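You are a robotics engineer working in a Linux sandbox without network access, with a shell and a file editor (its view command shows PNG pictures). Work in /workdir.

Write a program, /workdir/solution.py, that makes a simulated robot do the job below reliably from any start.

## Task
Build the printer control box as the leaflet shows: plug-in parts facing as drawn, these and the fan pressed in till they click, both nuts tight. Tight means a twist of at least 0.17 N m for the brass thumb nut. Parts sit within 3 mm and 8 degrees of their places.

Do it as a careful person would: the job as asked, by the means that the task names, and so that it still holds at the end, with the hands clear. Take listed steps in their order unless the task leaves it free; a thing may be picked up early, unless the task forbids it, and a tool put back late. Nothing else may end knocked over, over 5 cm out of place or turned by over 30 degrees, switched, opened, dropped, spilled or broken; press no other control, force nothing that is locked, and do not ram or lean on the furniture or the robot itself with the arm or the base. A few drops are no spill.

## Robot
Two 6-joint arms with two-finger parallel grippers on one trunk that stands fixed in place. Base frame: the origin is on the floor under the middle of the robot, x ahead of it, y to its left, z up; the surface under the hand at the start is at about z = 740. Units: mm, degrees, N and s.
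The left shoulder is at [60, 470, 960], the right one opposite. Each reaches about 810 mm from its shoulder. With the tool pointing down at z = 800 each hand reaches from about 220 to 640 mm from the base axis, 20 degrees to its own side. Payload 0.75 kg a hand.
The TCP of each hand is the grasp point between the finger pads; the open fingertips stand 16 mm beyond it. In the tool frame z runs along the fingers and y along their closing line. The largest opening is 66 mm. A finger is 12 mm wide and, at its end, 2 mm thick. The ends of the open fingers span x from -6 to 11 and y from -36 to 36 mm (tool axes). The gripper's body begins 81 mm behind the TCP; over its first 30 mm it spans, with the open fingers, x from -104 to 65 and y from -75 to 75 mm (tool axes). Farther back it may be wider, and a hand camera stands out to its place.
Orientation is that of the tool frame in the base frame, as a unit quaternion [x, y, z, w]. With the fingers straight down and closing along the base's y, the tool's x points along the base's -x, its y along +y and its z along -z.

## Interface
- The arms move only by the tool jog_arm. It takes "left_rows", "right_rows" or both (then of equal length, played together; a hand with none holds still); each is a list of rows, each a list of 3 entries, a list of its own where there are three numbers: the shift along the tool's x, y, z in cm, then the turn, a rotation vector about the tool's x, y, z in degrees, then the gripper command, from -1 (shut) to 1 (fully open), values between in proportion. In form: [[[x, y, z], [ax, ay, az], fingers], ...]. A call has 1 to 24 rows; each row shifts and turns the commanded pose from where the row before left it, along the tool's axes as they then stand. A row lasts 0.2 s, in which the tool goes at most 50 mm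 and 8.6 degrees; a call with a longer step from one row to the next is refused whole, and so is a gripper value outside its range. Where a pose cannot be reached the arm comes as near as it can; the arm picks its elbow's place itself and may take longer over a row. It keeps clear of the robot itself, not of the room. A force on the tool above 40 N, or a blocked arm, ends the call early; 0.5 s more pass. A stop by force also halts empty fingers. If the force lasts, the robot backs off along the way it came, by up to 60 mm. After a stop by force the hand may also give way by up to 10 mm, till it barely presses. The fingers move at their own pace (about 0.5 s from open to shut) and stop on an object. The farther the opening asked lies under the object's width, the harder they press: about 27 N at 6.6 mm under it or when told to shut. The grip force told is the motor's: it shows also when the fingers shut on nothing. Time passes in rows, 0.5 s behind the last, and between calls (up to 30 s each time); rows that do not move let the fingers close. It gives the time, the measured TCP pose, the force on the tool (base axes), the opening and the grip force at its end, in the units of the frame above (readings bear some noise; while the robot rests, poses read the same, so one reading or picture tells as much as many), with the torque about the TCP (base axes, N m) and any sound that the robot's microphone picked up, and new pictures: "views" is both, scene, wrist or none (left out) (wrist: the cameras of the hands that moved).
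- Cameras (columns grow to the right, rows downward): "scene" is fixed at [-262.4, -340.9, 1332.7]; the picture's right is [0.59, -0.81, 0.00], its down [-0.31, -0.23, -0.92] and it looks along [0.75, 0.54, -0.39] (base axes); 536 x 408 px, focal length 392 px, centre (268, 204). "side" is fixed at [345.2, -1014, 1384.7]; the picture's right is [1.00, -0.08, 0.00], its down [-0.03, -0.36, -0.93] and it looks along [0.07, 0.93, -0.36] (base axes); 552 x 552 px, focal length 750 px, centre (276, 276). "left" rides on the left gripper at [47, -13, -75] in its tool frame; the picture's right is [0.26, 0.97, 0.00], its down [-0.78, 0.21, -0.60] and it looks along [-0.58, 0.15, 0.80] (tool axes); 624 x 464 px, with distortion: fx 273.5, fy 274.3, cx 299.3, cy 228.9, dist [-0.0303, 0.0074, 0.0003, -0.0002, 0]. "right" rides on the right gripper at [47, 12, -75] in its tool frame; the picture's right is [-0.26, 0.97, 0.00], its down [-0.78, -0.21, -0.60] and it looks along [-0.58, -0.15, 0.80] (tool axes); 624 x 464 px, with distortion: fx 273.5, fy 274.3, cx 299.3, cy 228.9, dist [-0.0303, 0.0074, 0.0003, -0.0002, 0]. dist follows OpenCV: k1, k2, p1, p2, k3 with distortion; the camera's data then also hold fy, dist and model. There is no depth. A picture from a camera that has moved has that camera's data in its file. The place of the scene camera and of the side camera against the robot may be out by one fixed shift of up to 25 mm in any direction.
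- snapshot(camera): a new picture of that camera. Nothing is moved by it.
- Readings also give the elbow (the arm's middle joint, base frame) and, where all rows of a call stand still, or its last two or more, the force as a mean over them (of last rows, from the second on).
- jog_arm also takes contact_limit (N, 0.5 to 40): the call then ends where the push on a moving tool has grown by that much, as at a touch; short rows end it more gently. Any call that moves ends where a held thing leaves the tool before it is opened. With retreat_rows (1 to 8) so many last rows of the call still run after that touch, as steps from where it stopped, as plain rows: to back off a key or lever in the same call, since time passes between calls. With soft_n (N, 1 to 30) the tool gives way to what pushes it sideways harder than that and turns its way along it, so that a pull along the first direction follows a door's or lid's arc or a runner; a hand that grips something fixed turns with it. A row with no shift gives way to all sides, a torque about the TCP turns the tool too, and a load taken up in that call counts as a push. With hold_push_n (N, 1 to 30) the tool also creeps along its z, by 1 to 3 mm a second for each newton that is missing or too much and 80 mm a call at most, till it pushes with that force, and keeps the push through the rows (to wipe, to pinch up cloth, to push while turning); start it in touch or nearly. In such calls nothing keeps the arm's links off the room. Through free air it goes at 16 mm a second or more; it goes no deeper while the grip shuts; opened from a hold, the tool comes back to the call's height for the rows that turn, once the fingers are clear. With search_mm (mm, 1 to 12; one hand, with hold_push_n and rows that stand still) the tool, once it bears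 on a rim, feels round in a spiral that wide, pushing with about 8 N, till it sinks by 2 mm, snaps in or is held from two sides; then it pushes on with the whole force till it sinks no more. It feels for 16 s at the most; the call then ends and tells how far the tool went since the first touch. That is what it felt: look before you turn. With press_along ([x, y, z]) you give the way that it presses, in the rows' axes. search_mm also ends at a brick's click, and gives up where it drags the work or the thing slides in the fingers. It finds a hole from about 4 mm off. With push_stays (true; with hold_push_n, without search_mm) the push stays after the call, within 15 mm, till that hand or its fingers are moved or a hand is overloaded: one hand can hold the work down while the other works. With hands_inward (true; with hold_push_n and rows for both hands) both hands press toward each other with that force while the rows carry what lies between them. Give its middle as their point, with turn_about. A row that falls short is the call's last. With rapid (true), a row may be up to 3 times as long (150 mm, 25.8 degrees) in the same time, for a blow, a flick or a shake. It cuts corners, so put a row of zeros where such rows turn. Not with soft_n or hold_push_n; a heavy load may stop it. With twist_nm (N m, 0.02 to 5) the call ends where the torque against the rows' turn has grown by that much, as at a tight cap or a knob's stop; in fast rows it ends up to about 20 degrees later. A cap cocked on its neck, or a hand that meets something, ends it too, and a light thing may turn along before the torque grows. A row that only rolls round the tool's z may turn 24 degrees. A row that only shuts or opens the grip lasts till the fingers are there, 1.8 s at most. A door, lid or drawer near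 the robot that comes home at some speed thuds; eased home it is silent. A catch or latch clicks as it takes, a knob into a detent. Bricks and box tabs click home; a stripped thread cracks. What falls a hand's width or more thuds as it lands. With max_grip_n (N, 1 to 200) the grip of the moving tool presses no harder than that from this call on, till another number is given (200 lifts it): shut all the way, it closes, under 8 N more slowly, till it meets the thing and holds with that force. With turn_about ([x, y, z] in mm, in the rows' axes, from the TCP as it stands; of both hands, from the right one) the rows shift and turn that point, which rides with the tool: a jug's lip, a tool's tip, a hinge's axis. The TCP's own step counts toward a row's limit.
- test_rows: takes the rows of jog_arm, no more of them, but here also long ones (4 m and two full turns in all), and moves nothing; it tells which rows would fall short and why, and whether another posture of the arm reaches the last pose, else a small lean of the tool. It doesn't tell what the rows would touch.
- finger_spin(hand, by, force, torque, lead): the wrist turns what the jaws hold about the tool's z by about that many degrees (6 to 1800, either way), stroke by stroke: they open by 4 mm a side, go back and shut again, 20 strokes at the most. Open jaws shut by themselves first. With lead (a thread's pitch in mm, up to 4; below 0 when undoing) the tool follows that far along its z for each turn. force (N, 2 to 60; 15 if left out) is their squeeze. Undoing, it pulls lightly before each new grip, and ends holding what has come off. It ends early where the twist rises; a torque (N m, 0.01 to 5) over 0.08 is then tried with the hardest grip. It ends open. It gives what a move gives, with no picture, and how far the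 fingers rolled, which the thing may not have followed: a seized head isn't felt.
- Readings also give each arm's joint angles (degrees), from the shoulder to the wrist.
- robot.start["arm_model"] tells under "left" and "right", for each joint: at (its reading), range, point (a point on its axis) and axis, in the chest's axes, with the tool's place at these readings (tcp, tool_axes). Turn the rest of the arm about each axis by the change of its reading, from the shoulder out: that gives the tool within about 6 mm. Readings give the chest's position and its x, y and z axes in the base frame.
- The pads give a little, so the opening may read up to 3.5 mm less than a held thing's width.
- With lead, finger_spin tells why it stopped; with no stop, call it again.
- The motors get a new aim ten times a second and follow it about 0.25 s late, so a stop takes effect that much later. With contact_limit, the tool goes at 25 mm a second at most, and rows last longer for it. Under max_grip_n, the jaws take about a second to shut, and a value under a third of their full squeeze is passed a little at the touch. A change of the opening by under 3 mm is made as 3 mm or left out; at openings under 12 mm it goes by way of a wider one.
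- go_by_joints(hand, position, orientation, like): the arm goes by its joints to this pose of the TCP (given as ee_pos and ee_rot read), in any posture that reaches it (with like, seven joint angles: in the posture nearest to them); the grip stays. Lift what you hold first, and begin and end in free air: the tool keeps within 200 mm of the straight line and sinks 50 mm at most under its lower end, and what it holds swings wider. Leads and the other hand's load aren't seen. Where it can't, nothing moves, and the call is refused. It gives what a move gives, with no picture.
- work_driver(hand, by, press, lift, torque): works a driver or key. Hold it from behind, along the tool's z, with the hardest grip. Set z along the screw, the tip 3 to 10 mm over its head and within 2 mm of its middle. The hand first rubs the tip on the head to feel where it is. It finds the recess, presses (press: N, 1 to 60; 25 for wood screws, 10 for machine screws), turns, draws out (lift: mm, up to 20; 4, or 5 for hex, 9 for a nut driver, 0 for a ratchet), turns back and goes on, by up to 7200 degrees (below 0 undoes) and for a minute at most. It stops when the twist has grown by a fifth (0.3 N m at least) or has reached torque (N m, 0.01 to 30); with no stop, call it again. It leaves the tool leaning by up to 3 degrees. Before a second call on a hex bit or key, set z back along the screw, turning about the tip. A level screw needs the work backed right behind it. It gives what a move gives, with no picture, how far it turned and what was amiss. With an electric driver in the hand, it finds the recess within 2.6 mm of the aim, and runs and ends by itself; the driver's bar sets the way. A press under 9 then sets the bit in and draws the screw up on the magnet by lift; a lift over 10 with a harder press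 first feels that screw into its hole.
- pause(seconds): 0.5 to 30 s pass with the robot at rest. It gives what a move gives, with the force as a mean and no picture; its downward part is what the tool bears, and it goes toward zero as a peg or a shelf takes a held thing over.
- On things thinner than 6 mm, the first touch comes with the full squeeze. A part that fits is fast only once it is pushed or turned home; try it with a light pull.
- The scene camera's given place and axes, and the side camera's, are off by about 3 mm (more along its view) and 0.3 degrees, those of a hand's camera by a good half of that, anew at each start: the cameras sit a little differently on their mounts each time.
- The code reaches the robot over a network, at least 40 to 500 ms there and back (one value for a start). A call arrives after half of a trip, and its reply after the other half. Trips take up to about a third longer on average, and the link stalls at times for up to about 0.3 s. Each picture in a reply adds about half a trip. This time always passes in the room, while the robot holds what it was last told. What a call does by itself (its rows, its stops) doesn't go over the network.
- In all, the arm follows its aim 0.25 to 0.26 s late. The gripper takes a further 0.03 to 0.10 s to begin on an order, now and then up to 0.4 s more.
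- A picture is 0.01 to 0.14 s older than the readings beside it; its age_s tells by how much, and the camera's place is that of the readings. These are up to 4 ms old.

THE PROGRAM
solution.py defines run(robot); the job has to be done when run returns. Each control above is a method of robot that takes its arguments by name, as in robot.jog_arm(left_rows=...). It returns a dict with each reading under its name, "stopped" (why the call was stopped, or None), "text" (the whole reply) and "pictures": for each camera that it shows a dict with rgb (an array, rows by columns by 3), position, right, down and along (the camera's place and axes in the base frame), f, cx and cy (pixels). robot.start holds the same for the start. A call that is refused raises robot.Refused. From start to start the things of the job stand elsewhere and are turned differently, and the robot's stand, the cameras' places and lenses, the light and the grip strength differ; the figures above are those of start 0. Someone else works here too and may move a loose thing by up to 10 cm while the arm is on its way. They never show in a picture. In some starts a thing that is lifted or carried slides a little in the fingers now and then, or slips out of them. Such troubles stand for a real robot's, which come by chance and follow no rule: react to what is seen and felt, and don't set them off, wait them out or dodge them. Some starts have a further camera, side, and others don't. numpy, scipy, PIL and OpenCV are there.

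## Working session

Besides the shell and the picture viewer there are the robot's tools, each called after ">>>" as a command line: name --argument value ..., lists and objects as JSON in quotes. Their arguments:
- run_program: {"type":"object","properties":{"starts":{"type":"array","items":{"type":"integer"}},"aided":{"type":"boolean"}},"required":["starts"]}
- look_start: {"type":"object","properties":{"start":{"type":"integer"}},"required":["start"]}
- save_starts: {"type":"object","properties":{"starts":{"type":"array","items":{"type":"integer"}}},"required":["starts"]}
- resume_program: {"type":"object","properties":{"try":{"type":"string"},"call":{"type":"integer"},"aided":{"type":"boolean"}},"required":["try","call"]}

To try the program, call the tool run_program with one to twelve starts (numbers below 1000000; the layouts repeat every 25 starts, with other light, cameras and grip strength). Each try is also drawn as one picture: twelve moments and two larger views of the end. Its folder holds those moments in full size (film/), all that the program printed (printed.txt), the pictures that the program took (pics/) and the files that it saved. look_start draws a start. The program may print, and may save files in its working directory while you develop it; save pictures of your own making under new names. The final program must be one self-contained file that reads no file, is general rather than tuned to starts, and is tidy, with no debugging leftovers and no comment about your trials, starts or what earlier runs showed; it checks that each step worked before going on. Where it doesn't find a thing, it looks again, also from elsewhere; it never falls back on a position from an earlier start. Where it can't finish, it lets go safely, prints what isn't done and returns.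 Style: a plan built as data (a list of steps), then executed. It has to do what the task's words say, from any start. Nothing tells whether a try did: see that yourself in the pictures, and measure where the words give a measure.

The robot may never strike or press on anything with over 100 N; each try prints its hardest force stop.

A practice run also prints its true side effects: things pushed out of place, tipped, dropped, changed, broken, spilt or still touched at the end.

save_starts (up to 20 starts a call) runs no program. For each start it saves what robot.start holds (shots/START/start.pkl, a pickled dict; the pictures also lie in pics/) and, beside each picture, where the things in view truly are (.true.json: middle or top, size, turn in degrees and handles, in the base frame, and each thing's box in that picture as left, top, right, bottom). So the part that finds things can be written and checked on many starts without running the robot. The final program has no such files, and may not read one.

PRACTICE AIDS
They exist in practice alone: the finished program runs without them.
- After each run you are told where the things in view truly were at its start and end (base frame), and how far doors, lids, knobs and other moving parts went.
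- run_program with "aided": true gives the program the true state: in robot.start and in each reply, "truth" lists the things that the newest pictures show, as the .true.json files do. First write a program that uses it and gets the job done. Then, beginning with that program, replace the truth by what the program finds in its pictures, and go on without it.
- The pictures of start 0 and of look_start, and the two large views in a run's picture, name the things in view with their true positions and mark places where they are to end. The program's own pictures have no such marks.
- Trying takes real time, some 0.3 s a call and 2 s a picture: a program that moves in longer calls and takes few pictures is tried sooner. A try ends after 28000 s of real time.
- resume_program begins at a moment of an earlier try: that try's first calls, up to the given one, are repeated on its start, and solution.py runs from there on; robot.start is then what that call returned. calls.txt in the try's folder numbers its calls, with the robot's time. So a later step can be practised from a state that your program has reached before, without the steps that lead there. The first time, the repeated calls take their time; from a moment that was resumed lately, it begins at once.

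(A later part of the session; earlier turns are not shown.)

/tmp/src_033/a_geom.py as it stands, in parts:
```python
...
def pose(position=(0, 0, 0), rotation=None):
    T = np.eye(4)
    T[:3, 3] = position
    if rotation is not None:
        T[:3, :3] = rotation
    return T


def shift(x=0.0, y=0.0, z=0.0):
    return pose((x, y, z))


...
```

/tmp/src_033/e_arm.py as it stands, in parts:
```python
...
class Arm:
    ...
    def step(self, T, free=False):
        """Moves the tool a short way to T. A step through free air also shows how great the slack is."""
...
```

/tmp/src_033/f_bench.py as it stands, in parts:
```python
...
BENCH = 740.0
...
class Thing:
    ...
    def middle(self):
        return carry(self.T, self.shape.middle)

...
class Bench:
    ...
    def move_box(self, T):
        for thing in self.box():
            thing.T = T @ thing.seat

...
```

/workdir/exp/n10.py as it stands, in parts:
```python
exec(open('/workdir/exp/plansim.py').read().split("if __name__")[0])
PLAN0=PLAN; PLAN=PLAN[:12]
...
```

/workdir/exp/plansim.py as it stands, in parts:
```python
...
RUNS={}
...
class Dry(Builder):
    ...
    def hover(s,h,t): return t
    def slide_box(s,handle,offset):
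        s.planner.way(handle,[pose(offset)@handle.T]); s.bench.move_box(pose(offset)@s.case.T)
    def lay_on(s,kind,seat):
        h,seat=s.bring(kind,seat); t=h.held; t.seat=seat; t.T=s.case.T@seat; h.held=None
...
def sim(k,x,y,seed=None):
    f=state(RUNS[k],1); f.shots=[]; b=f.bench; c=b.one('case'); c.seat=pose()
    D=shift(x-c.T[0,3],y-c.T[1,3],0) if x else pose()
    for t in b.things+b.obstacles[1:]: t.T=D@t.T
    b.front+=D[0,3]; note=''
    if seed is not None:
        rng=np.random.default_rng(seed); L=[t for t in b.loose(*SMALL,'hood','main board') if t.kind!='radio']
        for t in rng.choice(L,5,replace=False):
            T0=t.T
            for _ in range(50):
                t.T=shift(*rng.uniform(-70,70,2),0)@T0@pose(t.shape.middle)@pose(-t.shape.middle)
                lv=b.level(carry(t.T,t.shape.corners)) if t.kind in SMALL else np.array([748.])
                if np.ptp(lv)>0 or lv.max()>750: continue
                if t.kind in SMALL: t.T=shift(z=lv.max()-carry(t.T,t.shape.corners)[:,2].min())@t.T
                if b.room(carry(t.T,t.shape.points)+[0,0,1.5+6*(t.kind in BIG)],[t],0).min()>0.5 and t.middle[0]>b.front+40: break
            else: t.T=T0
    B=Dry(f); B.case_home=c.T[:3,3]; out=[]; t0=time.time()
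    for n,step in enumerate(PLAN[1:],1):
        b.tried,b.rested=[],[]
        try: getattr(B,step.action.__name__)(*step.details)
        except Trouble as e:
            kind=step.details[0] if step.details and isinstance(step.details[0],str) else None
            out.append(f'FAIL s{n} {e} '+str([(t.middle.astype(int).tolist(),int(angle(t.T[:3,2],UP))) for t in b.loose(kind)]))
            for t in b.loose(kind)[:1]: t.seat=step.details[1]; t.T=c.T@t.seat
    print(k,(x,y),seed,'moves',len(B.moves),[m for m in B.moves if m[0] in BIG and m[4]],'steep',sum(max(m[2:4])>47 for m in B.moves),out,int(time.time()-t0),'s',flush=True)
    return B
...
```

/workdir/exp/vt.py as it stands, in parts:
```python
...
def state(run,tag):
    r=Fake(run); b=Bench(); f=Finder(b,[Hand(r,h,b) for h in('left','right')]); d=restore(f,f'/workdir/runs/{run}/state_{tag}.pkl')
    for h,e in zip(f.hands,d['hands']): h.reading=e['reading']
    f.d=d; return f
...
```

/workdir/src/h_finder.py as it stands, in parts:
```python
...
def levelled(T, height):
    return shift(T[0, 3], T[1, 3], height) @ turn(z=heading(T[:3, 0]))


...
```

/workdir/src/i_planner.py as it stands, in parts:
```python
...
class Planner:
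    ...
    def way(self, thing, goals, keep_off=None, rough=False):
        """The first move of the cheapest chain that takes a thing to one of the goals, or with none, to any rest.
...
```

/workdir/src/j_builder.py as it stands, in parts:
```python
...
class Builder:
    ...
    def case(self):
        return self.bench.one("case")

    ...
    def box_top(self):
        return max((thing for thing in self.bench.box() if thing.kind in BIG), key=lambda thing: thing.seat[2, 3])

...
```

```bash
cd /workdir; cat src/i_planner.py; cat ld.py; cat mk.sh
```

```text
# ---------------------------------------------------------------- choosing grasps

PINCH = np.array([3.9, 0.0, 12.0])
STEEPEST_LEAN = 55.0
SEATING_LEANS = {"nut": 4.0, "red fuse": 17.0, "blue fuse": 17.0}
HOVER = 28.0

# Where a thing can be pinched: heading of the closing line, point between the fingers, width, cost and widest lean.
Pinch = namedtuple("Pinch", "closing point width cost lean", defaults=(0, 180))
FUSE_PINCHES = [Pinch(90, (0, 0, 14), 19), Pinch(0, (0, 0, 14), 5, 0.5)]
PINCHES = {
    "case": [Pinch(90, (0, -56, 10), 3), *[Pinch(90, (x, -56, 10), 3, 2) for x in (-40, 40)],
             *[Pinch(0, (x, -25, 10), 3, 5) for x in (-93.5, 93.5)]],
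    "main board": [Pinch(90, (0, 0, 10), 14), Pinch(0, (0, 0, 10), 26, 0.3)],
    "hood": [Pinch(0, (0, 0, 39), 46.6), Pinch(90, (0, 0, 39), 46.6)],
    "driver": [Pinch(90, (0, 2.75, 18.2), 13.5, 0, 15), Pinch(0, (0, 2.75, 18.2), 13.8, 0.2, 15),
               Pinch(90, (0, 0, 11.8), 21, 1), Pinch(0, (0, 1, 11.8), 15, 1.3)],
    "radio": [Pinch(0, (0, 0, 17), 21), Pinch(90, (0, 0, 28), 1.7, 2)],
    "red fuse": FUSE_PINCHES,
    "blue fuse": FUSE_PINCHES,
    "green plug": [Pinch(90, (0, 0, 14.5), 12), Pinch(0, (0, 0, 14.5), 21)],
    "orange plug": [Pinch(90, (0, 0, 14.5), 12), Pinch(0, (0, 0, 14.5), 12)],
    "nut": [Pinch(closing, (0, 0, 8), 23.6) for closing in range(15, 180, 30)],
    "fan": [Pinch(0, (0, 0, 16), 40), Pinch(90, (0, 0, 16), 40)],
}
# The tilts about x and y in which a part stays when it is set down on its way, each with a cost.
RESTS = {
    "main board": {(0, 0): 8},
    "hood": {(0, 0): 8},
    "driver": {(0, 0): 0, (0, 95): 0.5, (0, -95): 0.5, (-94, 0): 0.5, (123, 0): 0.5, (180, 0): 1},
    "radio": {(0, 0): 8, (90, 0): 6, (-90, 0): 6},
    "red fuse": {(0, 0): 1, (0, 90): 0.5, (0, -90): 0.5},
    "blue fuse": {(0, 0): 1, (0, 90): 0.5, (0, -90): 0.5},
    "green plug": {(0, 0): 0, (90, 0): 0.5, (-90, 0): 0.5, (0, 90): 1, (0, -90): 1},
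    "orange plug": {(0, 0): 0, (90, 0): 0.5, (-90, 0): 0.5, (0, 90): 0.5, (0, -90): 0.5},
    "nut": {(0, 0): 0, (90, 0): 3, (-90, 0): 3},
    "fan": {(0, 0): 0, (90, 0): 1, (-90, 0): 1, (0, 90): 1, (0, -90): 1},
}
# The tilts from which a part that is let go rights itself.
SELF_RIGHTING = {"driver": [(0, 7), (0, -7), (15, 0), (28, 0), (-15, 0)],
                 "green plug": [(7, 0), (-7, 0), (0, 20), (0, -20)], "orange plug": [(7, 0), (-7, 0), (0, 9), (0, -9)]}
Way = namedtuple("Way", "hand grasp opening width start goal rest")


@functools.lru_cache(maxsize=None)
def grasps(kind):
    """Tool poses in a thing's frame, with the width that each grips and its cost."""
    pinch = PINCH * (kind != "nut", 1, 1)
    table = [(pose(point) @ turn(z=closing - 90) @ turn(y=lean) @ DOWN @ turn(z=side) @ pose(-pinch), width, cost)
             for closing, point, width, cost, widest in PINCHES[kind]
             for lean in range(-widest, widest + 1, 5) for side in (0, 180)]
    return [np.array(column) for column in zip(*table)]


def rough_grasps(thing):
    """The same for grips from above across any two sides or corners, in which the thing may turn as they shut."""
    table = []
    for yaw in range(0, 360, 10):
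        axes = inverse(thing.T) @ turn(z=yaw)
        corners = carry(inverse(axes), thing.shape.corners)
        middle, width = (corners.min(0) + corners.max(0)) / 2, np.ptp(corners[:, 1])
        table += [(axes @ pose(middle) @ shift(along) @ turn(y=lean) @ DOWN @ pose(-PINCH), width, (width + abs(along)) / 2)
                  for along in (-4, 0, 4) for lean in (-50, -38, -25, 0, 25, 38, 50)]
    return [np.array(column) for column in zip(*table)]


def lean_of(tools):
    return angle(tools[..., :3, 2], -UP)


def way_out(tool):
    """The direction nearest to upward in which open fingers slide off what lies between them."""
    return unit(UP - tool[:3, 1] * tool[2, 1])


def posture_costs(hand, tools):
    """What it costs to work with the tool at each of these poses; infinite where the arm cannot."""
    spare, lean = spare_range(hand.chain.solve(tools)), lean_of(tools)
    corners = np.concatenate([box("black", *spans)[1] for spans in GRIPPER_BLOCKS])
    lowest = (tools[..., 2, :3] @ corners.T).min(-1) + tools[..., 2, 3]
    possible = (spare > 2) & (lean < STEEPEST_LEAN) & (lowest > BENCH + 4) & hand.reaches(shift(z=HOVER + 10) @ tools)
    return np.where(possible, (lean / 45) ** 2 + 0.15 * np.maximum(10 - spare, 0), np.inf)


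def seating_costs(hand, kind, tools):
    """A part is best built in with the tool upright and the camera above it; a nut or a fuse only so."""
    sight = angle(tools[..., :3, :3] @ (hand.camera.mount[:3, 3] - PINCH), UP)
    costs = (lean_of(tools) / 30) ** 2 + np.maximum(sight - 40, 0) / 10
    return np.where(lean_of(tools) < SEATING_LEANS.get(kind, STEEPEST_LEAN), costs, np.inf)


class Planner:
    """Chooses the hand and the grasp that take a thing to its goal, at once or by way of a rest."""

    def __init__(self, bench, hands):
        self.bench, self.hands = bench, hands

    def room(self, thing, T, tool, opening):
        """The least spare room round the hand at this pose, with the thing at T."""
        points, needs = hand_points(round(opening))
        points = carry(tool, points)
        room = np.minimum(self.bench.room(points, [thing]), thing.shape.distance(carry(inverse(T), points), FAR) + 1)
        return (room - needs).min()

    def shuts(self, thing, tool, width):
        """Whether nothing but the thing stands between the fingers."""
        return self.bench.room(carry(tool, hand_points(round(width + 2))[0]), [thing]).min() > -0.3

    def fit_in(self, thing, T, grasp, width):
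        """How the fingers get round a thing at T: cost, the grasp raised off the ground, and the opening."""
        tool, options = T @ grasp, [(np.inf, grasp, width)]
        out = way_out(tool)
        lowest_tip = carry(tool, [(-1, 0, 16.6), (8.8, 0, 16.6)]) @ out
        depth = (carry(T, thing.shape.corners) @ out).max() - lowest_tip.min()
        for play, cost in ((11, 0), (6, 1)):
            for rise in np.arange(0, min(depth - 3, 7), 0.75):
                if self.room(thing, T, pose(rise * out) @ tool, width + play) > 0 and self.shuts(thing, pose(rise * out) @ tool, width):
                    room = min(self.room(thing, T, pose((rise + up) * out) @ tool, width + play) for up in (3.5, 12))
                    above = min(self.room(thing, T, pose(up * out) @ tool, width + play) for up in (24, 36))
                    if min(room, above) > 0:
                        options.append((cost + max(3 - room, 0) + 0.7 * max(6 - above, 0) + 0.1 * rise,
                                        inverse(T) @ pose(rise * out) @ tool, width + play))
                    break
            if options[-1][0] < 1:
                break
        return min(options, key=lambda option: option[0])

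    def handiest(self, spots, near, bonus=0):
        """Those of the spots that lie nearest to these points, within easy reach of either hand or of both."""
        stretches = [np.maximum(norm(spots[:, :2] - hand.chain.shoulder[:2]) - 560, 0) for hand in self.hands]
        return spots[sorted({np.argmin(norm(spots - point) + 3 * stretch - bonus) for point in near if len(spots)
                             for stretch in stretches + [np.maximum(*stretches)]})]

    def free_spots(self, thing, near, keep_off):
        """Level places with room all round for a small part, on the bench or on a flat top."""
        cells, spots, rooms = GROUND[::3, ::3].reshape(-1, 2), [], []
        tops = [(board, 8) for board in self.bench.all("module board", "hood board")]
        tops += [(hood, 33) for hood in self.bench.all("hood") if hood.seat is not None]
        radius = thing.shape.half.max() + 4
        ring = prism("black", 0, 0, [0], 1)[1]
        for top, height in [(None, 0)] + tops:
            inside = top.covers(cells, -radius) if top else cells[:, 0] > self.bench.front + 60
            points = np.c_[cells, np.full(len(cells), top.T[2, 3] + height if top else BENCH)][inside]
            points = points[np.min([norm(points - point) for point in near], axis=0) < 260]
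            rings = [points[:, None] + share * radius * ring + 3 * UP for share in (0.4, 0.8, 1.2, 1.6, 2.0, 2.4)]
            clear = [self.bench.room(one.reshape(-1, 3), [thing]).reshape(-1, len(ring)).min(1) > 1 for one in rings]
            spots.append(points)
            rooms.append(np.cumprod(clear, axis=0).sum(0))
        spots, rooms = np.concatenate(spots), np.concatenate(rooms)
        usable = (rooms >= 3) & (keep_off.shape.distance(spots, FAR) > radius + 10 if keep_off else True)
        return [pose(spot) @ turn(z=yaw) for spot in self.handiest(spots[usable], near, 30 * rooms[usable])
                for yaw in range(0, 360, 30)]

    def free_areas(self, thing, near, keep_off):
        """The same for a big thing, which needs the bare bench but may stand out a little over its front edge."""
        points = np.c_[GROUND.reshape(-1, 2), np.full(GROUND[..., 0].size, BENCH)]
        free = (self.bench.room(points + 6 * UP, [thing], 0) > 7) & (points[:, 0] > self.bench.front - 32)
        free &= np.abs(points[:, 1] - self.bench.one("case").T[1, 3]) < BENCH_SIDES
        free &= keep_off.shape.distance(points, FAR) > 40 if keep_off else True
        free, places = free.reshape(GROUND.shape[:2]).astype(np.uint8), []
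        for yaw in range(0, SYMMETRY.get(thing.kind, 360), 15):
            fits = cv2.erode(free, (beyond_outline(thing.kind, yaw) < 0).astype(np.uint8), borderValue=0)
            places += [pose(spot) @ turn(z=yaw) for spot in self.handiest(points[fits.ravel() > 0], near)]
        return places

    def rests(self, thing, near, keep_off):
        """How a thing can be set down near these points: its pose when let go, its pose at rest, and a cost."""
        def standing(tilt):
            T = turn(*tilt) @ pose(-thing.shape.middle)
            return shift(z=-carry(T, thing.shape.corners)[:, 2].min()) @ T

        choices = [(standing(tilt), standing(tilt), cost) for tilt, cost in RESTS[thing.kind].items()]
        choices += [(standing(tilt), pose(), 1.0) for tilt in SELF_RIGHTING.get(thing.kind, [])]
        places = (self.free_areas if thing.kind in BIG else self.free_spots)(thing, near, keep_off)
        return [(place @ let_go, place @ at_rest, 1.5 + cost + norm(place[:3, 3] - thing.middle) / 400)
                for place in places for let_go, at_rest, cost in choices]

    def let_go_cost(self, thing, T, grasp, width):
        low, high = (self.room(thing, T, shift(z=up) @ T @ grasp, width + 5) for up in (0.5, 4))
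        return max(3 - high, 0) if low > 0 else np.inf

    def reach_down(self, tools, opening):
        """The hand, and the one of these tool poses, that is easiest to work in and has room above it."""
        points, needs = hand_points(opening)
        costs = np.array([posture_costs(hand, tools) + seating_costs(hand, None, tools)
                          + norm(tools[:, :3, 3] - hand.chain.shoulder) / 300 for hand in self.hands])
        for h, k in zip(*np.unravel_index(np.argsort(costs, axis=None), costs.shape)):
            if costs[h, k] < np.inf and (self.bench.room(carry(shift(z=2) @ tools[k], points)) > needs).all():
                return self.hands[h], tools[k]
        raise Trouble("no hand reaches into the box there")

    def way(self, thing, goals, keep_off=None, rough=False):
        """The first move of the cheapest chain that takes a thing to one of the goals, or with none, to any rest.

        A stop is the thing's pose, a goal or a rest; it has a pose of arrival and one of departure. A grasp's
        room at a pose is worked out only once the cheapest chain passes there.
        """
        tools, widths, own_costs = rough_grasps(thing) if rough else grasps(thing.kind)
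        stops = [(thing.T, thing.T, np.inf)] + [(goal, goal, 0) for goal in goals]
        if thing.kind in RESTS and thing.seat is None:
            stops += self.rests(thing, [stop[0][:3, 3] for stop in stops[:2]], keep_off)
        arrivals, departures, stays = (np.array(column) for column in zip(*stops))
        poses, index = np.unique(np.r_[arrivals, departures].round(6), axis=0, return_inverse=True)
        come, go = index.reshape(2, -1)
        ends = np.arange(len(goals) or len(stops) - 1) + 1
        costs = np.array([posture_costs(hand, poses[:, None] @ tools) for hand in self.hands]) + own_costs / 2
        # What was done before is made dearer, so that the same thing does not go wrong again and again.
        for tool, there in zip(self.bench.tried, self.bench.tries_at(poses[:, :3] @ np.r_[thing.shape.middle, 1])):
            costs[:, there] += 3 * (angle((poses[there, None] @ tools)[..., :3, 0], tool[:3, 0]) < 20)
        for T in self.bench.rested:
            stays += 1.5 * ((norm(departures[:, :3, 3] - T[:3, 3]) < 20) & (np.sum(departures[:, :3, :3] * T[:3, :3], (1, 2)) > 2.9))
        if goals:
            costs[:, come[ends]] += [seating_costs(hand, thing.kind, arrivals[ends, None] @ tools) for hand in self.hands]
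        checked = {}
        while True:
            values, onward = np.full(len(stops), np.inf), []
            for _ in range(4):
                values[ends] = 0
                onward.append(costs[:, come] + (stays + values)[:, None])
                values = (costs + onward[-1].min(1, keepdims=True)).min((0, 2))[go]
            if values[0] == np.inf:
                raise NoWay("no hand could get a grip on the %s" % thing.kind)
            chain, here = [], 0
            while here not in ends:
                totals = onward.pop()
                h, k = np.unravel_index((costs[:, go[here]] + totals.min(1)).argmin(), costs[:, 0].shape)
                chain.append((h, k, here, totals[h, :, k].argmin()))
                here = chain[-1][3]
            unchecked = {(one, k) for _, k, a, b in chain for one in (go[a], come[b])} - set(checked)
            if not unchecked:
                h, k, _, stop = chain[0]
                log('way', thing.kind, int(angle(thing.T[:3, 2], UP)), values[0], [(self.hands[h].name, int(widths[k]), int(lean_of(departures[a] @ tools[k])), int(lean_of(arrivals[b] @ tools[k])), arrivals[b, :3, 3].astype(int).tolist(), int(angle(arrivals[b, :3, 2], UP))) for h, k, a, b in chain], len(checked))  # dev
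                return Way(self.hands[h], *checked[go[0], k][1:], widths[k], thing.T, arrivals[stop],
                           None if goals and stop in ends else departures[stop])
            for one, k in unchecked:
                if goals and one in come[ends]:
                    checked[one, k] = [self.let_go_cost(thing, poses[one], tools[k], widths[k])]
                else:
                    checked[one, k] = self.fit_in(thing, poses[one], tools[k], widths[k])
                costs[:, one, k] += checked[one, k][0]
import glob
for _f in sorted(glob.glob('/workdir/src/*.py')): exec(compile(open(_f).read(),_f,'exec'))
if 'run' not in globals(): run=None
exec(open('/workdir/exp/dev.py').read())
exec(open('/workdir/exp/vt.py').read())
np.set_printoptions(precision=1)
import os; os.path.exists('/workdir/v/a.png') and os.remove('/workdir/v/a.png')
#!/bin/bash
# mk.sh [experiment file] : development build ; mk.sh final : final build
cd /workdir
if [ "$1" = final ]; then cat src/*.py | grep -v '# dev$' > solution.py; else cat src/*.py $1 exp/dev.py > solution.py; fi
python3 -m py_compile solution.py
```

```bash
cd /workdir; python3 - <<'E'
s=open('exp/plansim.py').read()
s=s.replace("""    def slide_box(s,handle,offset):
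        s.planner.way(handle,[pose(offset)@handle.T]); s.bench.move_box(pose(offset)@s.case.T)
""","""    def slide_box(s,goal):
        handle=s.box_top; s.planner.way(handle,[goal@handle.seat]); s.bench.move_box(goal)
    def find_box(s): pass
""")
s=s.replace("B.case_home=c.T[:3,3];","B.case_home=levelled(c.T,BENCH); B.work_place=None;")
s=s.replace("""            kind=step.details[0]""","""            kind=step.details[0]""")
s=s.replace("""        except Trouble as e:
""","""        except Trouble as e:
""")
s=s.replace("""    print(k,(x,y),seed""","""        if n in (2,8) and os.environ.get('SLIDE'):
            for dx,dy in ((40,0),(0,45),(0,-45),(30,30)):
                T0=B.case.T; b.move_box(shift(dx,dy,0)@T0)
                try: B.planner.way(B.box_top,[T0@B.box_top.seat])
                except Trouble as e: out.append(f'noslide s{n} {dx,dy}')
                b.move_box(T0)
    print(k,(x,y),seed""")
open('exp/plansim.py','w').write(s)
E
export OMP_NUM_THREADS=1
(SLIDE=1 timeout 560 python3 exp/plansim.py '[(k,0,0,None) for k in range(0,22,2)]' > /tmp/ps_a.txt 2>&1 &
SLIDE=1 timeout 560 python3 exp/plansim.py '[(k,0,0,None) for k in range(1,22,2)]' > /tmp/ps_b.txt 2>&1; wait); cat /tmp/ps_a.txt /tmp/ps_b.txt
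```

```text
0 (0, 0) None moves 28 [] steep 6 [] 19 s
2 (0, 0) None moves 26 [] steep 6 [] 22 s
4 (0, 0) None moves 26 [] steep 4 [] 26 s
6 (0, 0) None moves 28 [] steep 5 [] 17 s
8 (0, 0) None moves 27 [] steep 4 [] 23 s
10 (0, 0) None moves 25 [] steep 4 [] 18 s
12 (0, 0) None moves 28 [] steep 5 [] 27 s
14 (0, 0) None moves 24 [] steep 3 [] 23 s
16 (0, 0) None moves 32 [] steep 5 [] 27 s
18 (0, 0) None moves 26 [] steep 2 [] 16 s
Traceback (most recent call last):
  File "/workdir/exp/plansim.py", line 59, in <module>
    for k,x,y,seed in eval(sys.argv[1]): sim(k,x,y,seed)
                                         ~~~^^^^^^^^^^^^
  File "/workdir/exp/plansim.py", line 45, in sim
    try: getattr(B,step.action.__name__)(*step.details)
         ~~~~~~~~~~~~~~~~~~~~~~~~~~~~~~~^^^^^^^^^^^^^^^
  File "/workdir/exp/plansim.py", line 24, in screw_tight
    nut=s.bench.built_in('nut',seat); s.planner.reach_down(np.array([nut.T @ turn(z=yaw) @ ON_NUT for yaw in range(0, 360, 30)]), 38)
                                                                     ^^^^^
AttributeError: 'NoneType' object has no attribute 'T'
1 (0, 0) None moves 23 [] steep 5 [] 12 s
3 (0, 0) None moves 29 [] steep 4 [] 21 s
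5 (0, 0) None moves 26 [] steep 5 [] 18 s
7 (0, 0) None moves 21 [] steep 5 [] 11 s
9 (0, 0) None moves 24 [] steep 4 [] 13 s
11 (0, 0) None moves 24 [] steep 4 [] 18 s
13 (0, 0) None moves 28 [] steep 6 [] 17 s
15 (0, 0) None moves 27 [] steep 5 [] 22 s
17 (0, 0) None moves 28 [] steep 6 [] 20 s
19 (0, 0) None moves 27 [] steep 4 [] 23 s
21 (0, 0) None moves 30 [('hood', 'r', 52, 55, True)] steep 7 [] 20 s
```

```bash
cd /workdir; export OMP_NUM_THREADS=1; cat > /tmp/t1.py <<'E'
import sys; sys.argv=['x','[]']
exec(open('/workdir/exp/plansim.py').read())
print(RUNS[20],RUNS[21])
f=state(RUNS[20],1)
print([(t.kind,t.middle.astype(int).tolist()) for t in f.bench.things])
E
python3 /tmp/t1.py; grep -h "way hood" runs/033_start46/log.txt | cut -c1-250; grep -h "way nut" runs/033_start45/log.txt | cut -c1-250
```

```text
033_start45 033_start46
[('main board', [592, 258, 766]), ('hood', [581, -199, 768]), ('case', [558, 61, 769]), ('module board', [526, 317, 748]), ('hood board', [546, -192, 747]), ('driver', [584, 395, 755]), ('driver', [533, 380, 755]), ('driver', [493, 413, 755]), ('driver', [403, 316, 750]), ('blue fuse', [391, 392, 742]), ('red fuse', [418, 235, 746]), ('fan', [456, -212, 758]), ('nut', [426, -61, 747]), ('green plug', [472, -112, 754]), ('orange plug', [414, -254, 750]), ('radio', [464, 214, 762])]
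#1167 way hood 3 17.33 [('right', 46, 52, 55, [672, -332, 740], 0), ('right', 46, 29, 29, [401, 116, 756], 0)] 4
#1209 way hood 0 3.10 [('right', 46, 30, 29, [401, 116, 756], 0)] 2
#1869 way hood 0 0.47 [('left', 46, 14, 14, [562, 114, 756], 0)] 2
#1400 way nut 0 1.74 [('right', 23, 0, 0, [364, -4, 789], 0), ('left', 23, 0, 0, [397, 147, 795], 0)] 21
#1432 way nut 0 0.00 [('left', 23, 0, 0, [397, 147, 795], 0)] 2
#1719 way nut 0 0.00 [('right', 23, 0, 0, [400, -19, 795], 0)] 2
```

```bash
cd /workdir; cat src/h_finder.py
```

```text
# ---------------------------------------------------------------- finding the things

CELL = 4.0
GROUND = np.dstack(np.meshgrid(np.arange(160, 900, CELL), np.arange(-640, 700, CELL), indexing="ij"))
BENCH_SIDES = 560.0  # how far the bench reaches, at the least, to either side of the case
DRIFT = spread(1.5, 0.5)
LYING_FLAT = spread((1e3, 1e3, 0.3), (0.1, 0.1, 1e3))

# Big things: their main colour (None: any but the bench's), and the usual heights of that colour and of their origin.
BIG = {"case": ("black", 8, 0), "main board": ("circuit", 17, 17.6), "hood": ("grey", 35, 8),
       "module board": (None, 8, 0), "hood board": (None, 8, 0)}
# Small parts: how many there are and the colours they are spotted by.
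SMALL = {"driver": (4, ("blue", "purple")), "blue fuse": (1, ("blue",)), "red fuse": (1, ("red",)),
         "fan": (1, ("black",)), "nut": (2, ("brass",)), "green plug": (1, ("green",)),
         "orange plug": (1, ("orange",)), "radio": (1, ("black",))}
LOOK_ALIKES = [("blue", "purple"), ("red", "orange", "brass"), ("green", "circuit"), ("black", "circuit", "purple", "blue")]
# The turns about its own z after which a part looks and fits the same.
SYMMETRY = {"red fuse": 180, "blue fuse": 180, "fan": 90, "nut": 30, "hood": 180}
# The wire holes or shield that mark a front: places across it, its y, the mark's height and that of a plain strip.
MARKS = {"green plug": ((-7.6, -2.5, 2.5, 7.6), -6, 13.8, 18.6), "orange plug": ((-2.5, 2.5), -6, 13.8, 18.6),
         "radio": ((-4, 0, 4), -2, 15, 24)}
NUT_OVER = shift(z=18) @ turn(x=180)
SIDES_DOWN = [pose(), turn(x=180), turn(x=90), turn(y=90), turn(x=-90), turn(y=-90)]


def ground_map(views, layer, height):
    """One layer of each view laid on a level and averaged, steep views counting most; and where any view sees."""
    points = np.dstack([GROUND, np.full(GROUND.shape[:2], BENCH + height)])
    total = weights = 0
    for view in views:
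        pixels = view.pixels(points)
        weight = view.shows(pixels) * unit(points - view.camera[:3, 3])[..., 2] ** 8
        total, weights = total + weight * sample(layer(view).astype(np.float32), pixels), weights + weight
    return total / (weights + 1e-6), weights > 0.003


def peaks(score, count, apart):
    """The cells with the highest scores, each this far from the others."""
    score, cells = score.copy(), []
    for _ in range(count):
        cells.append(np.unravel_index(score.argmax(), score.shape))
        score[norm(GROUND - GROUND[cells[-1]]) < apart] = -np.inf
    return cells


def beyond_outline(kind, yaw):
    """How far each cell of a square round a big thing lies outside its outline."""
    spots = CELL * (np.indices((91, 91)).transpose(1, 2, 0) - 45)
    return (np.abs(spots @ turn(z=yaw)[:2, :2]) - SHAPES[kind].half[:2]).max(-1)


def rectangles(kind, views, front, near, count):
    """The likeliest poses of a big thing: where its colour fills its outline and ends there."""
    colour, height, level = BIG[kind]
    chance, seen = ground_map(views, lambda view: view.chance(COLOUR[colour or "wood"]), height)
    seen &= GROUND[..., 0] > front
    excess = chance - 0.4 if colour else np.clip(np.percentile(chance[seen & near], (15, 75)).mean() - chance, -0.15, 0.15)
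    evidence = (excess * seen).astype(np.float32)
    yaws, scores = np.arange(-180, 0, 5), []
    for yaw in yaws:
        outside = beyond_outline(kind, yaw)
        scores.append(cv2.filter2D(evidence, -1, np.select([outside < 0, outside < 24], [1.0, -1.0])))
    best, turns = np.where(near, np.max(scores, axis=0), -1e9), yaws[np.argmax(scores, axis=0)]
    return [shift(*GROUND[cell], BENCH + level) @ turn(z=turns[cell]) for cell in peaks(best, count, 45)]


def fit_views(shape, T, covariance, views, reaches=(6, 4, 3, 2, 2)):
    """Fits a shape to several pictures in turn; the last one has the most say."""
    fits = []
    for view in views:
        fits.append(view.fit(shape, T, covariance + DRIFT, reaches))
        T, covariance = fits[-1].T, fits[-1].covariance
    return Fit(T, covariance, *np.mean([(fit.edges, fit.colours, fit.area) for fit in fits], axis=0))


def calibrate(hands, sightings):
    """Finds each joint's hidden offset and the things' poses so that all sightings agree."""
    unknowns = hands + list(dict.fromkeys(thing for _, thing, _ in sightings))
    slots = {one: 6 * k + np.arange(6) for k, one in enumerate(unknowns)}
    for round_ in range(10):
        knowledge, pull = np.eye(6 * len(unknowns)) * 1e-4, np.zeros(6 * len(unknowns))
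        terms = [(slots[hand], np.eye(6), -hand.offsets, spread((0.7, 0.7, 1), 2.2)) for hand in hands]
        for thing in unknowns[len(hands):]:
            miss = gap(thing.T, levelled(thing.T, BENCH + BIG[thing.kind][2]))
            if thing.kind == "case" or (len(sightings) > 5 and norm(miss[3:]) < 1.3 and abs(miss[2]) < 5.5):
                terms.append((slots[thing], np.eye(6), miss, LYING_FLAT))
        for shot, thing, fit in sightings:
            chain, q = shot.hand.chain, shot.reading + shot.hand.offsets
            seen = fit.moved(chain.forward(q))
            miss, covariance = gap(seen.T, thing.T), 4 * seen.covariance + spread(0.7, 0.25)
            doubt = 1 + (round_ > 1) * miss @ np.linalg.solve(covariance, miss) / 12
            terms.append((np.r_[slots[shot.hand], slots[thing]], np.c_[chain.jacobian(q, fit.T[:3, 3]), -np.eye(6)],
                          miss, covariance * doubt))
        for slot, J, miss, covariance in terms:
            knowledge[np.ix_(slot, slot)] += J.T @ np.linalg.solve(covariance, J)
            pull[slot] += J.T @ np.linalg.solve(covariance, miss)
        step = np.linalg.solve(knowledge, pull)
        for hand in hands:
            hand.offsets = hand.offsets + step[slots[hand]]
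        for thing in unknowns[len(hands):]:
            thing.T = nudge(thing.T, step[slots[thing]])


def levelled(T, height):
    return shift(T[0, 3], T[1, 3], height) @ turn(z=heading(T[:3, 0]))


def mark_evidence(kind, T, views):
    """Above zero where the pictures show a part's mark on the face that T makes its front, below where not."""
    across, y, mark, plain = MARKS[kind]
    evidence = 0.0
    for view in views:
        pixels = view.pixels(carry(T, [[(x, y, z) for x in across] for z in (mark, plain)]))
        facing = -T[:3, 1] @ unit(view.camera[:3, 3] - carry(T, (0, y, mark)))
        if facing > 0.25 and view.shows(pixels).all():
            ratio = np.divide(*sample(view.image, pixels).max(2).mean(1) + 10)
            evidence += facing * np.clip(4 * (ratio - 1.3) if kind == "radio" else 5 * (0.75 - ratio), -1, 1)
    return evidence


def neck_evidence(T, views):
    """Above zero where the pictures show a nut's neck at the end where T has it, below where at the other."""
    evidence = 0.0
    for view in views:
        facing = -T[:3, 2] @ unit(view.camera[:3, 3] - T[:3, 3])
        near, far = (view.fit(SHAPES["nut"], one, spread(1.5, 3), (4, 3, 2, 2)).edges
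                     for one in (T, T @ NUT_OVER)[::1 if facing > 0 else -1])
        evidence += facing * (near - (1 - 0.22 * abs(facing)) * far)
    return evidence


def likeliest_turn(shape, T, views):
    """T, unless the pictures plainly show the part turned by some quarters about its thinnest axis."""
    axis = np.eye(3)[shape.half.argmin()]
    turns = [T @ pose(shape.middle) @ turn(*by * axis) @ pose(-shape.middle) for by in range(0, 360, 90)]
    fits = [[view.fit(shape, one, spread(1.5, 3), (5, 3, 2, 2)) for view in views] for one in turns]
    return turns[np.argmax([sum(fit.edges + fit.colours for fit in row) + 0.2 * (row is fits[0]) for row in fits])]


class Finder:
    """Looks over the bench with the hand cameras and enters what it finds."""

    def __init__(self, bench, hands):
        self.bench, self.hands = bench, hands
        self.shots, self.lost_at = [], np.zeros(3)

    def views(self):
        return (shot.hand.view(shot) for shot in self.shots)

    def call(self, hand):
        """Gets the other hand out of this one's way."""
        for other in self.hands:
            if other is not hand:
                other.park()
        return hand

    def nearest_hand(self, point):
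        return self.call(min(self.hands, key=lambda hand: norm(point - hand.chain.shoulder)))

    def sweep(self, twist=0):
        """Pictures of the whole working area from high above."""
        shots = []
        for hand in self.hands:
            side = np.sign(hand.chain.shoulder[1])
            self.call(hand).jaws = FULL_OPENING
            for x, y, yaw in ((300, 400, -70), (440, 420, 15), (550, 400, -20), (540, 230, 20),
                              (440, 230, -25), (430, 70, -10), (310, 120, -90)):
                hand.move(shift(x, side * y, BENCH + 200) @ turn(z=side * (yaw + twist)) @ DOWN)
                shots.append(hand.shoot())
        return shots

    def survey(self):
        for hand in self.hands:
            hand.step(shift(z=4) @ hand.tool)
        self.shots = self.sweep()
        for hand in self.hands:
            images = [shot.image for shot in self.shots if shot.hand is hand]
            hand.camera.balance(images)
            hand.camera.calibrate(images, FULL_OPENING)
        self.find_front()
        self.guess_big_things()
        self.bench.obstacles.append(obstacle(box("black", (0, 1000), 1400, (0, BENCH + 50))[1]))
        sightings = []
        for hand in self.hands[::-1]:
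            near = min(self.bench.all("main board", "hood"), key=lambda thing: norm(thing.middle - hand.chain.shoulder))
            for thing, count in ((near, 6), (self.bench.one("case"), 3)):
                self.sight(self.call(hand), thing, count, sightings)
        self.bench.obstacles.pop()
        self.find_front()
        self.find_boards()
        self.find_obstacles()

    def find_front(self):
        wood, seen = ground_map(self.views(), lambda view: view.chance(COLOUR["wood"]), 0)
        step = np.convolve(((wood - 0.5) * seen).sum(1) / (seen.sum(1) + 20), np.repeat([1, -1], 6), "same")
        self.bench.front = GROUND[np.argmax(step[:len(step) // 2]), 0, 0] - CELL / 2

    def guess_big_things(self):
        views = list(self.views())
        for kind in ("main board", "hood", "case"):
            guesses = rectangles(kind, views, self.bench.front + 20, True, 1)
            self.bench.things.append(Thing(kind, guesses[0]))
            log('guess', kind, brief(guesses[0]))  # dev
        self.find_obstacles()

    def find_obstacles(self):
        """Whatever else covers a good patch of the bench is taken to be tall."""
        bare, seen = ground_map(self.views(), lambda view: view.chance(COLOUR["wood"]) + view.chance(COLOUR["fibre"]), 0)
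        foreign = seen & (bare < 0.65) & (GROUND[..., 0] > self.bench.front + 60) & ~self.surroundings(45)
        foreign &= np.abs(GROUND[..., 1] - self.bench.one("case").T[1, 3]) < BENCH_SIDES
        count, labels = cv2.connectedComponents(cv2.morphologyEx(foreign.astype(np.uint8), cv2.MORPH_OPEN, np.ones((15, 15))))
        del self.bench.obstacles[1:]
        for label in range(1, count):
            corners = cv2.approxPolyDP(cv2.convexHull(GROUND[labels == label].astype(np.float32)), 4, True)[:, 0]
            self.bench.obstacles.append(obstacle([(x + rise / 2, y, BENCH + rise) for x, y in corners for rise in (0, 280)]))
            log('obstacle', corners.min(0), corners.max(0))  # dev

    def surroundings(self, margin):
        """The cells of the bench that lie under the big things or this near to them."""
        covered = np.any([thing.covers(GROUND, margin) for thing in self.bench.all(*BIG)], axis=0)
        return covered & (GROUND[..., 0] > self.bench.front + 6)

    def locate(self, thing, view, within):
        """The best fit in one picture of a big thing that may lie this far from where it is entered."""
        near = norm(GROUND - thing.T[:2, 3]) < within
        guess, = rectangles(thing.kind, [view], self.bench.front, near, 1)
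        fits = [view.fit(thing.shape, T @ shift(z=rise), spread(15, 5), (16, 12, 8, 5, 3, 2, 2))
                for T in (thing.T, guess, guess @ turn(z=180)) for rise in (0, 12)]
        return max(fits, key=lambda fit: fit.merit * fit.edges * (1 + 0.04 * fit.T[:3, 0] @ thing.T[:3, 0]))

    def sight(self, hand, thing, count, sightings):
        """Looks at a big thing in unlike postures, which shows where it is and how the joints are off."""
        postures, found = [], 0
        for _ in range(2 * count):
            poses, directions = hand.viewpoints(thing.middle, 230)
            joints = hand.chain.solve(poses) / (15, 15, 20, 25, 25, 70)
            novelty = np.min([norm(joints - q) for q in postures], axis=0) if postures else 10 * directions[:, 2]
            probe = hand.view(self.shots[0]._replace(opening=FULL_OPENING))
            shares = np.array([probe.share(thing.shape, probe.camera @ inverse(camera) @ thing.T)
                               for camera in poses @ hand.camera.mount])
            shot = hand.shoot_from(poses, 30 * np.maximum(0.92 - shares, 0) + 10 * (directions[:, 2] < 0.72) - novelty)
            postures.append(hand.joints / (15, 15, 20, 25, 25, 70))
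            self.shots.append(shot)
            fit = self.locate(thing, hand.view(shot), 130)
            log('sight', hand.name, thing.kind, fit.edges, fit.colours, gap(thing.T, fit.T))  # dev
            if fit.edges > 0.5 and fit.colours > 0.5:
                if norm(gap(thing.T, fit.T)) > 25 + 25 * (found < 2):
                    sightings[:] = [one for one in sightings if one[1] is not thing]
                    thing.T = fit.T
                sightings.append((shot, thing, fit.moved(inverse(hand.tool))))
                calibrate(self.hands, sightings)
                found += 1
                if found == count:
                    return
        if not found:
            raise Trouble("the %s was not found" % thing.kind)

    def find_boards(self):
        """Finds the two flat boards that the parts were laid out on."""
        views = [view.past(self.bench.things) for view in self.views()]
        for kind, load in (("module board", "main board"), ("hood board", "hood")):
            fits = []
            for T in rectangles(kind, views, self.bench.front, norm(GROUND - self.bench.one(load).T[:2, 3]) < 220, 3):
                best = sorted(views, key=lambda view: view.share(SHAPES[kind], T) / norm(gap(view.camera, T)[:3]))[-5:]
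                for _ in range(4):
                    fits.append(fit_views(SHAPES[kind], T, spread((8, 8, 0), (0, 0, 4)), best, (10, 6, 3, 2, 2)))
                    T = levelled(fits[-1].T, BENCH) @ turn(z=180)
            log(kind, np.array([100 * f.edges * f.colours for f in fits]))  # dev
            best = max(fits, key=lambda fit: fit.edges * fit.colours * (1 + 0.15 * fit.T[0, 1]))
            self.bench.things.append(Thing(kind, levelled(best.T, BENCH)))

    def vents(self):
        """The slits of the hood and the metal of the main board, which may look black."""
        return [Thing("vents", self.bench.one("hood").T), Thing("fins", self.bench.one("main board").T)]

    def candidates(self, kind):
        """Places where the part's colour shows and no known thing accounts for it, the likeliest first."""
        def unaccounted(view):
            known = view.backdrop(self.bench.things + self.vents())[1]
            doubt = np.max([widen(known == key, 4) * np.minimum(view.chance(key) + 0.3, 0.6) for key in alike], axis=0)
            return view.chance(*keys) * ~widen(np.isin(known, keys), 4) * (1 - doubt)

        keys = [COLOUR[key] for key in SMALL[kind][1]]
        alike = [COLOUR[name] for name in next(names for names in LOOK_ALIKES if SMALL[kind][1][0] in names)]
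        heights = np.maximum(self.bench.level(GROUND) - BENCH, 6) + 7
        chance, size = ground_map(self.views(), unaccounted, heights)[0], SHAPES[kind].half.max() / CELL
        score = cv2.GaussianBlur(chance, (0, 0), size / 2) - 1.5 * cv2.GaussianBlur(chance, (0, 0), 2 * size)
        points = np.c_[GROUND.reshape(-1, 2), np.full(score.size, BENCH + 5)]
        score *= (self.bench.room(points, self.bench.things, 0) > 20).reshape(score.shape)
        score *= 0.5 * self.surroundings(60) + 0.5 * self.surroundings(150) + 2 * (norm(GROUND - self.lost_at[:2]) < 30)
        return [np.r_[GROUND[cell], BENCH + heights[cell]] for cell in peaks(score, 8, 22) if score[cell] > 0.05]

    def close_views(self, point):
        """Two near pictures of a place from unlike directions; those at hand are used again."""
        views, sides = [], []
        for shot in self.shots[::-1]:
            camera = shot.hand.chain.forward(shot.reading + shot.hand.offsets) @ shot.hand.camera.mount
            side = camera[:3, 3] - point
            if len(views) < 2 and norm(side) < 185 and angle(side, UP) < 45 and all(angle(side, s) > 30 for s in sides):
                view = shot.hand.view(shot)
                if view.shows(view.pixels(point + box("black", 40, 40, 20)[1])).all():
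                    views.append(view)
                    sides.append(side)
        while len(views) < 2:
            views.append(self.close_view(point, sides))
            sides.append(views[-1].camera[:3, 3] - point)
        return views

    def close_view(self, point, sides, distance=155):
        """A new picture of a place, slantwise and from another direction than these."""
        hand = self.nearest_hand(point)
        poses, directions = hand.viewpoints(point, distance)
        alike = sum(np.maximum(45 - angle(directions, side), 0) for side in sides)
        self.shots.append(hand.shoot_from(poses, hand.travel(poses) + np.abs(angle(directions, UP) - 30) / 4
                                          + alike / 3 + 10 * self.blocked(point, directions)))
        return hand.view(self.shots[-1])

    def facing_view(self, point, normals):
        """A new picture of a place, from where the faces with these normals show best."""
        hand = self.nearest_hand(point)
        poses, directions = hand.viewpoints(point, 150)
        facing = np.clip(directions @ np.transpose(normals), 0.25, 0.65).sum(1)
        self.shots.append(hand.shoot_from(poses, hand.travel(poses) - 30 * facing + 10 * self.blocked(point, directions)))
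        return hand.view(self.shots[-1])

    def blocked(self, point, directions):
        return np.any([self.bench.room(point + reach * directions) < 8 for reach in (28, 42)], axis=0)

    def recognise(self, kind, point, views):
        """The best fit of a small part near a point, leaving out where known things have its colour.

        On the main board that may hide much of it, so there a plainly better fit to the whole pictures goes first.
        """
        keys = [COLOUR[key] for key in SMALL[kind][1]]
        whole = [view.past([thing for thing in self.bench.all(*SMALL) if norm(thing.middle - point) < 70], 1) for view in views]
        bare = [view.past(self.bench.all(*BIG) + self.vents(), 2, keys) for view in whole]
        fit = self.fit_any_way(kind, keys, point, bare)
        if self.bench.one("main board").covers(point):
            rival = max((self.fit_any_way(kind, keys, carry(fit.T, SHAPES[kind].middle), whole[::order]) for order in (1, -1)),
                        key=lambda one: one.edges)
            colours, area = np.mean([view.agreement(SHAPES[kind], rival.T) for view in bare], axis=0)
            if rival.edges > fit.edges + 0.12 and colours > 0.55 and area > 0.25 * rival.area:
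                return rival
        return fit

    def fit_any_way(self, kind, keys, point, views):
        """The best fit of a small part to the coloured patch near a point, whichever way it lies."""
        shape = SHAPES[kind]
        point = self.colour_middle(keys, point, views, shape.half.max() + 4)
        anchor = np.concatenate([face for face, colour in zip(shape.faces, shape.colours) if colour in keys]).mean(0)
        sides = SIDES_DOWN[:{360: 6, 180: 4}.get(SYMMETRY.get(kind, 360), 3)]
        level, best = self.bench.level(point), []
        for tilt, favour in ((3, 1.15), (15, 1)):
            fits = []
            for side, yaw in itertools.product(sides, range(0, 360, 30)):
                T = turn(z=yaw) @ side @ pose(-anchor)
                height = level - carry(T, shape.corners)[:, 2].min() if tilt < 5 else point[2]
                T = pose(views[0].on_level(views[0].pixels(point), height)) @ T
                fits.append((views[0].fit(shape, T, spread((4, 4, 2), (tilt, tilt, 15)), (10, 6, 4)), side))
            fits.sort(key=lambda one: -one[0].merit)
            for fit, side in fits[:12]:
                fit = fit_views(shape, fit.T, spread(2, (tilt, tilt, 12)), views[::-1])
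                fit = fit_views(shape, fit.T, spread(1, (tilt / 2, tilt / 2, 6)), views, (4, 3, 2, 2))
                best.append((fit.merit * favour * (1.1 if side[2, 2] == 1 else 1), fit))
        return max(best, key=lambda one: one[0])[1]

    @staticmethod
    def colour_middle(keys, point, views, radius):
        """Where the lines of sight through the middles of the coloured patches near a point meet."""
        for _ in range(4):
            knowledge, pull = np.eye(3) * 0.02, point * 0.02
            for view in views:
                rows, columns = np.nonzero((view.chance(*keys) > 0.5) & ~view.hidden)
                rays = unit(view.lens.rays[rows, columns] @ view.camera[:3, :3].T)
                rays = rays[norm(np.cross(rays, point - view.camera[:3, 3])) < radius]
                if len(rays):
                    across = np.eye(3) - np.outer(*[unit(rays.mean(0))] * 2)
                    knowledge, pull = knowledge + across, pull + across @ view.camera[:3, 3]
            point = np.linalg.solve(knowledge, pull)
        return point

    def search(self, kind):
        """Enters the missing parts of this kind that the pictures at hand lead to; tells whether all are there."""
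        count, keys = SMALL[kind]
        if kind == "radio" and not self.bench.all(kind):
            with contextlib.suppress(Trouble):
                self.look_in_nest(kind, self.bench.one("module board").T @ RADIO_NEST)
        for point in self.candidates(kind) if len(self.bench.all(kind)) < count else []:
            if any(norm(thing.middle - point) < 13 for thing in self.bench.all(*SMALL)):
                continue
            try:
                views = self.close_views(point)
            except Trouble:
                continue
            rivals = [other for other in SMALL if other == kind or keys[0] == SMALL[other][1][0] == "blue"]
            fits = {other: self.recognise(other, point, views) for other in rivals}
            found, fit = max(fits.items(), key=lambda item: item[1].merit)
            log('search', kind, point, [(k, round(float(f.edges), 2), round(float(f.colours), 2), int(f.merit)) for k, f in fits.items()])  # dev
            bare = views[-1].past(self.bench.all("case", "main board", *SMALL))
            halo = bare.halo(SHAPES[found], fit.T, [COLOUR[key] for key in keys])
            overlap = -self.bench.room(carry(fit.T, SHAPES[found].points), floor=0).min()
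            log('   halo', halo, overlap)  # dev
            clear = fit.edges - halo > (0.48 if found == "radio" else 0.42) and fit.colours > 0.55
            if clear and overlap < 6 and len(self.bench.all(found)) < SMALL[found][0]:
                over = found == "nut" and neck_evidence(fit.T, views) < 0
                self.enter(Thing(found, fit.T @ NUT_OVER if over else likeliest_turn(SHAPES[found], fit.T, views)))
            if len(self.bench.all(kind)) == count:
                break
        return len(self.bench.all(kind)) == count

    def look_in_nest(self, kind, nest):
        """Enters a part if a picture from the front shows its outline in this nest."""
        view = self.facing_view(carry(nest, SHAPES[kind].middle), [-nest[:3, 1]]).past(self.bench.all(*SMALL), 1)
        fit = view.fit_closely(SHAPES[kind], nest, spread(4, 3), (14, 9, 5, 3, 2, 2))
        log('nest', fit.edges, fit.colours, gap(nest, fit.T))  # dev
        if fit.edges > 0.45:
            self.enter(Thing(kind, fit.T))

    def enter(self, thing):
        """Enters a part at the height where it just touches what it lies on; a black patch with no shield is no radio."""
        self.bench.things.append(thing)
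        mark = self.tell_front(thing) if thing.kind in MARKS else 0
        rise = self.bench.rise_to_rest(thing)
        thing.T = shift(z=rise * (-4 < rise < 7)) @ thing.T
        if thing.kind == "radio" and mark < -0.3:
            self.bench.things.remove(thing)

    def find_parts(self, *needed):
        """Enters the small parts that are missing, with new sweeps while any of these kinds is."""
        for twist in (None, 12, -15):
            if twist or not self.shots:
                self.shots = self.sweep(twist or 0)
            if not [kind for kind in SMALL if not self.search(kind) and kind in needed]:
                break

    def find_again(self, thing):
        """Looks for a thing that is not where it was entered: first round that place, then everywhere."""
        point = np.r_[thing.middle[:2], self.bench.level(thing.middle) + 15]
        self.shots = []
        if thing.kind in BIG:
            return self.follow_big(thing)
        self.bench.things.remove(thing)
        self.lost_at = point
        self.close_view(point, [self.close_view(point, [], 230).camera[:3, 3] - point], 230)
        self.find_parts(thing.kind)

    def follow_big(self, thing):
        sides = []
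        for distance in (260, 320, 260, 320):
            view = self.close_view(thing.middle, sides, distance)
            sides.append(view.camera[:3, 3] - thing.middle)
            fit = self.locate(thing, view.past([big for big in self.bench.loose("main board", "hood") if big is not thing]), 160)
            if fit.edges > 0.5 and fit.colours > 0.5:
                moved, thing.T = norm(gap(thing.T, fit.T)), fit.T
                if moved < 10:
                    return
        raise Trouble("the %s was not found again" % thing.kind)

    def tell_front(self, thing):
        """Turns the entry of a plug or the radio so that its front is where pictures show its mark; gives how well they do."""
        turns = [turn(z=yaw) for yaw in range(0, 360, 90 if thing.kind == "orange plug" else 180)]
        views = []
        for _ in range(4):
            evidence = np.array([mark_evidence(thing.kind, thing.T @ one, views) for one in turns])
            fronts = np.array([-(thing.T @ one)[:3, 1] for one in turns])
            unseen = (np.abs(evidence) < 0.3) & (fronts[:, 2] > -0.55)
            if np.diff(np.sort(evidence))[-1] > 0.35 and not (unseen.any() and evidence.max() < 0.35):
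                break
            view = self.facing_view(thing.middle, fronts[unseen if unseen.any() else fronts[:, 2] > -0.55])
            seen = view.fit(thing.shape, thing.T, spread(2.5, 3))
            view.camera = thing.T @ inverse(seen.T) @ view.camera
            views.append(view)
        evidence = [mark_evidence(thing.kind, thing.T @ one, views) for one in turns]
        log('front', thing.kind, np.array(evidence) * 10, len(views))  # dev
        thing.T = thing.T @ turns[np.argmax(evidence)]
        return max(evidence)
```

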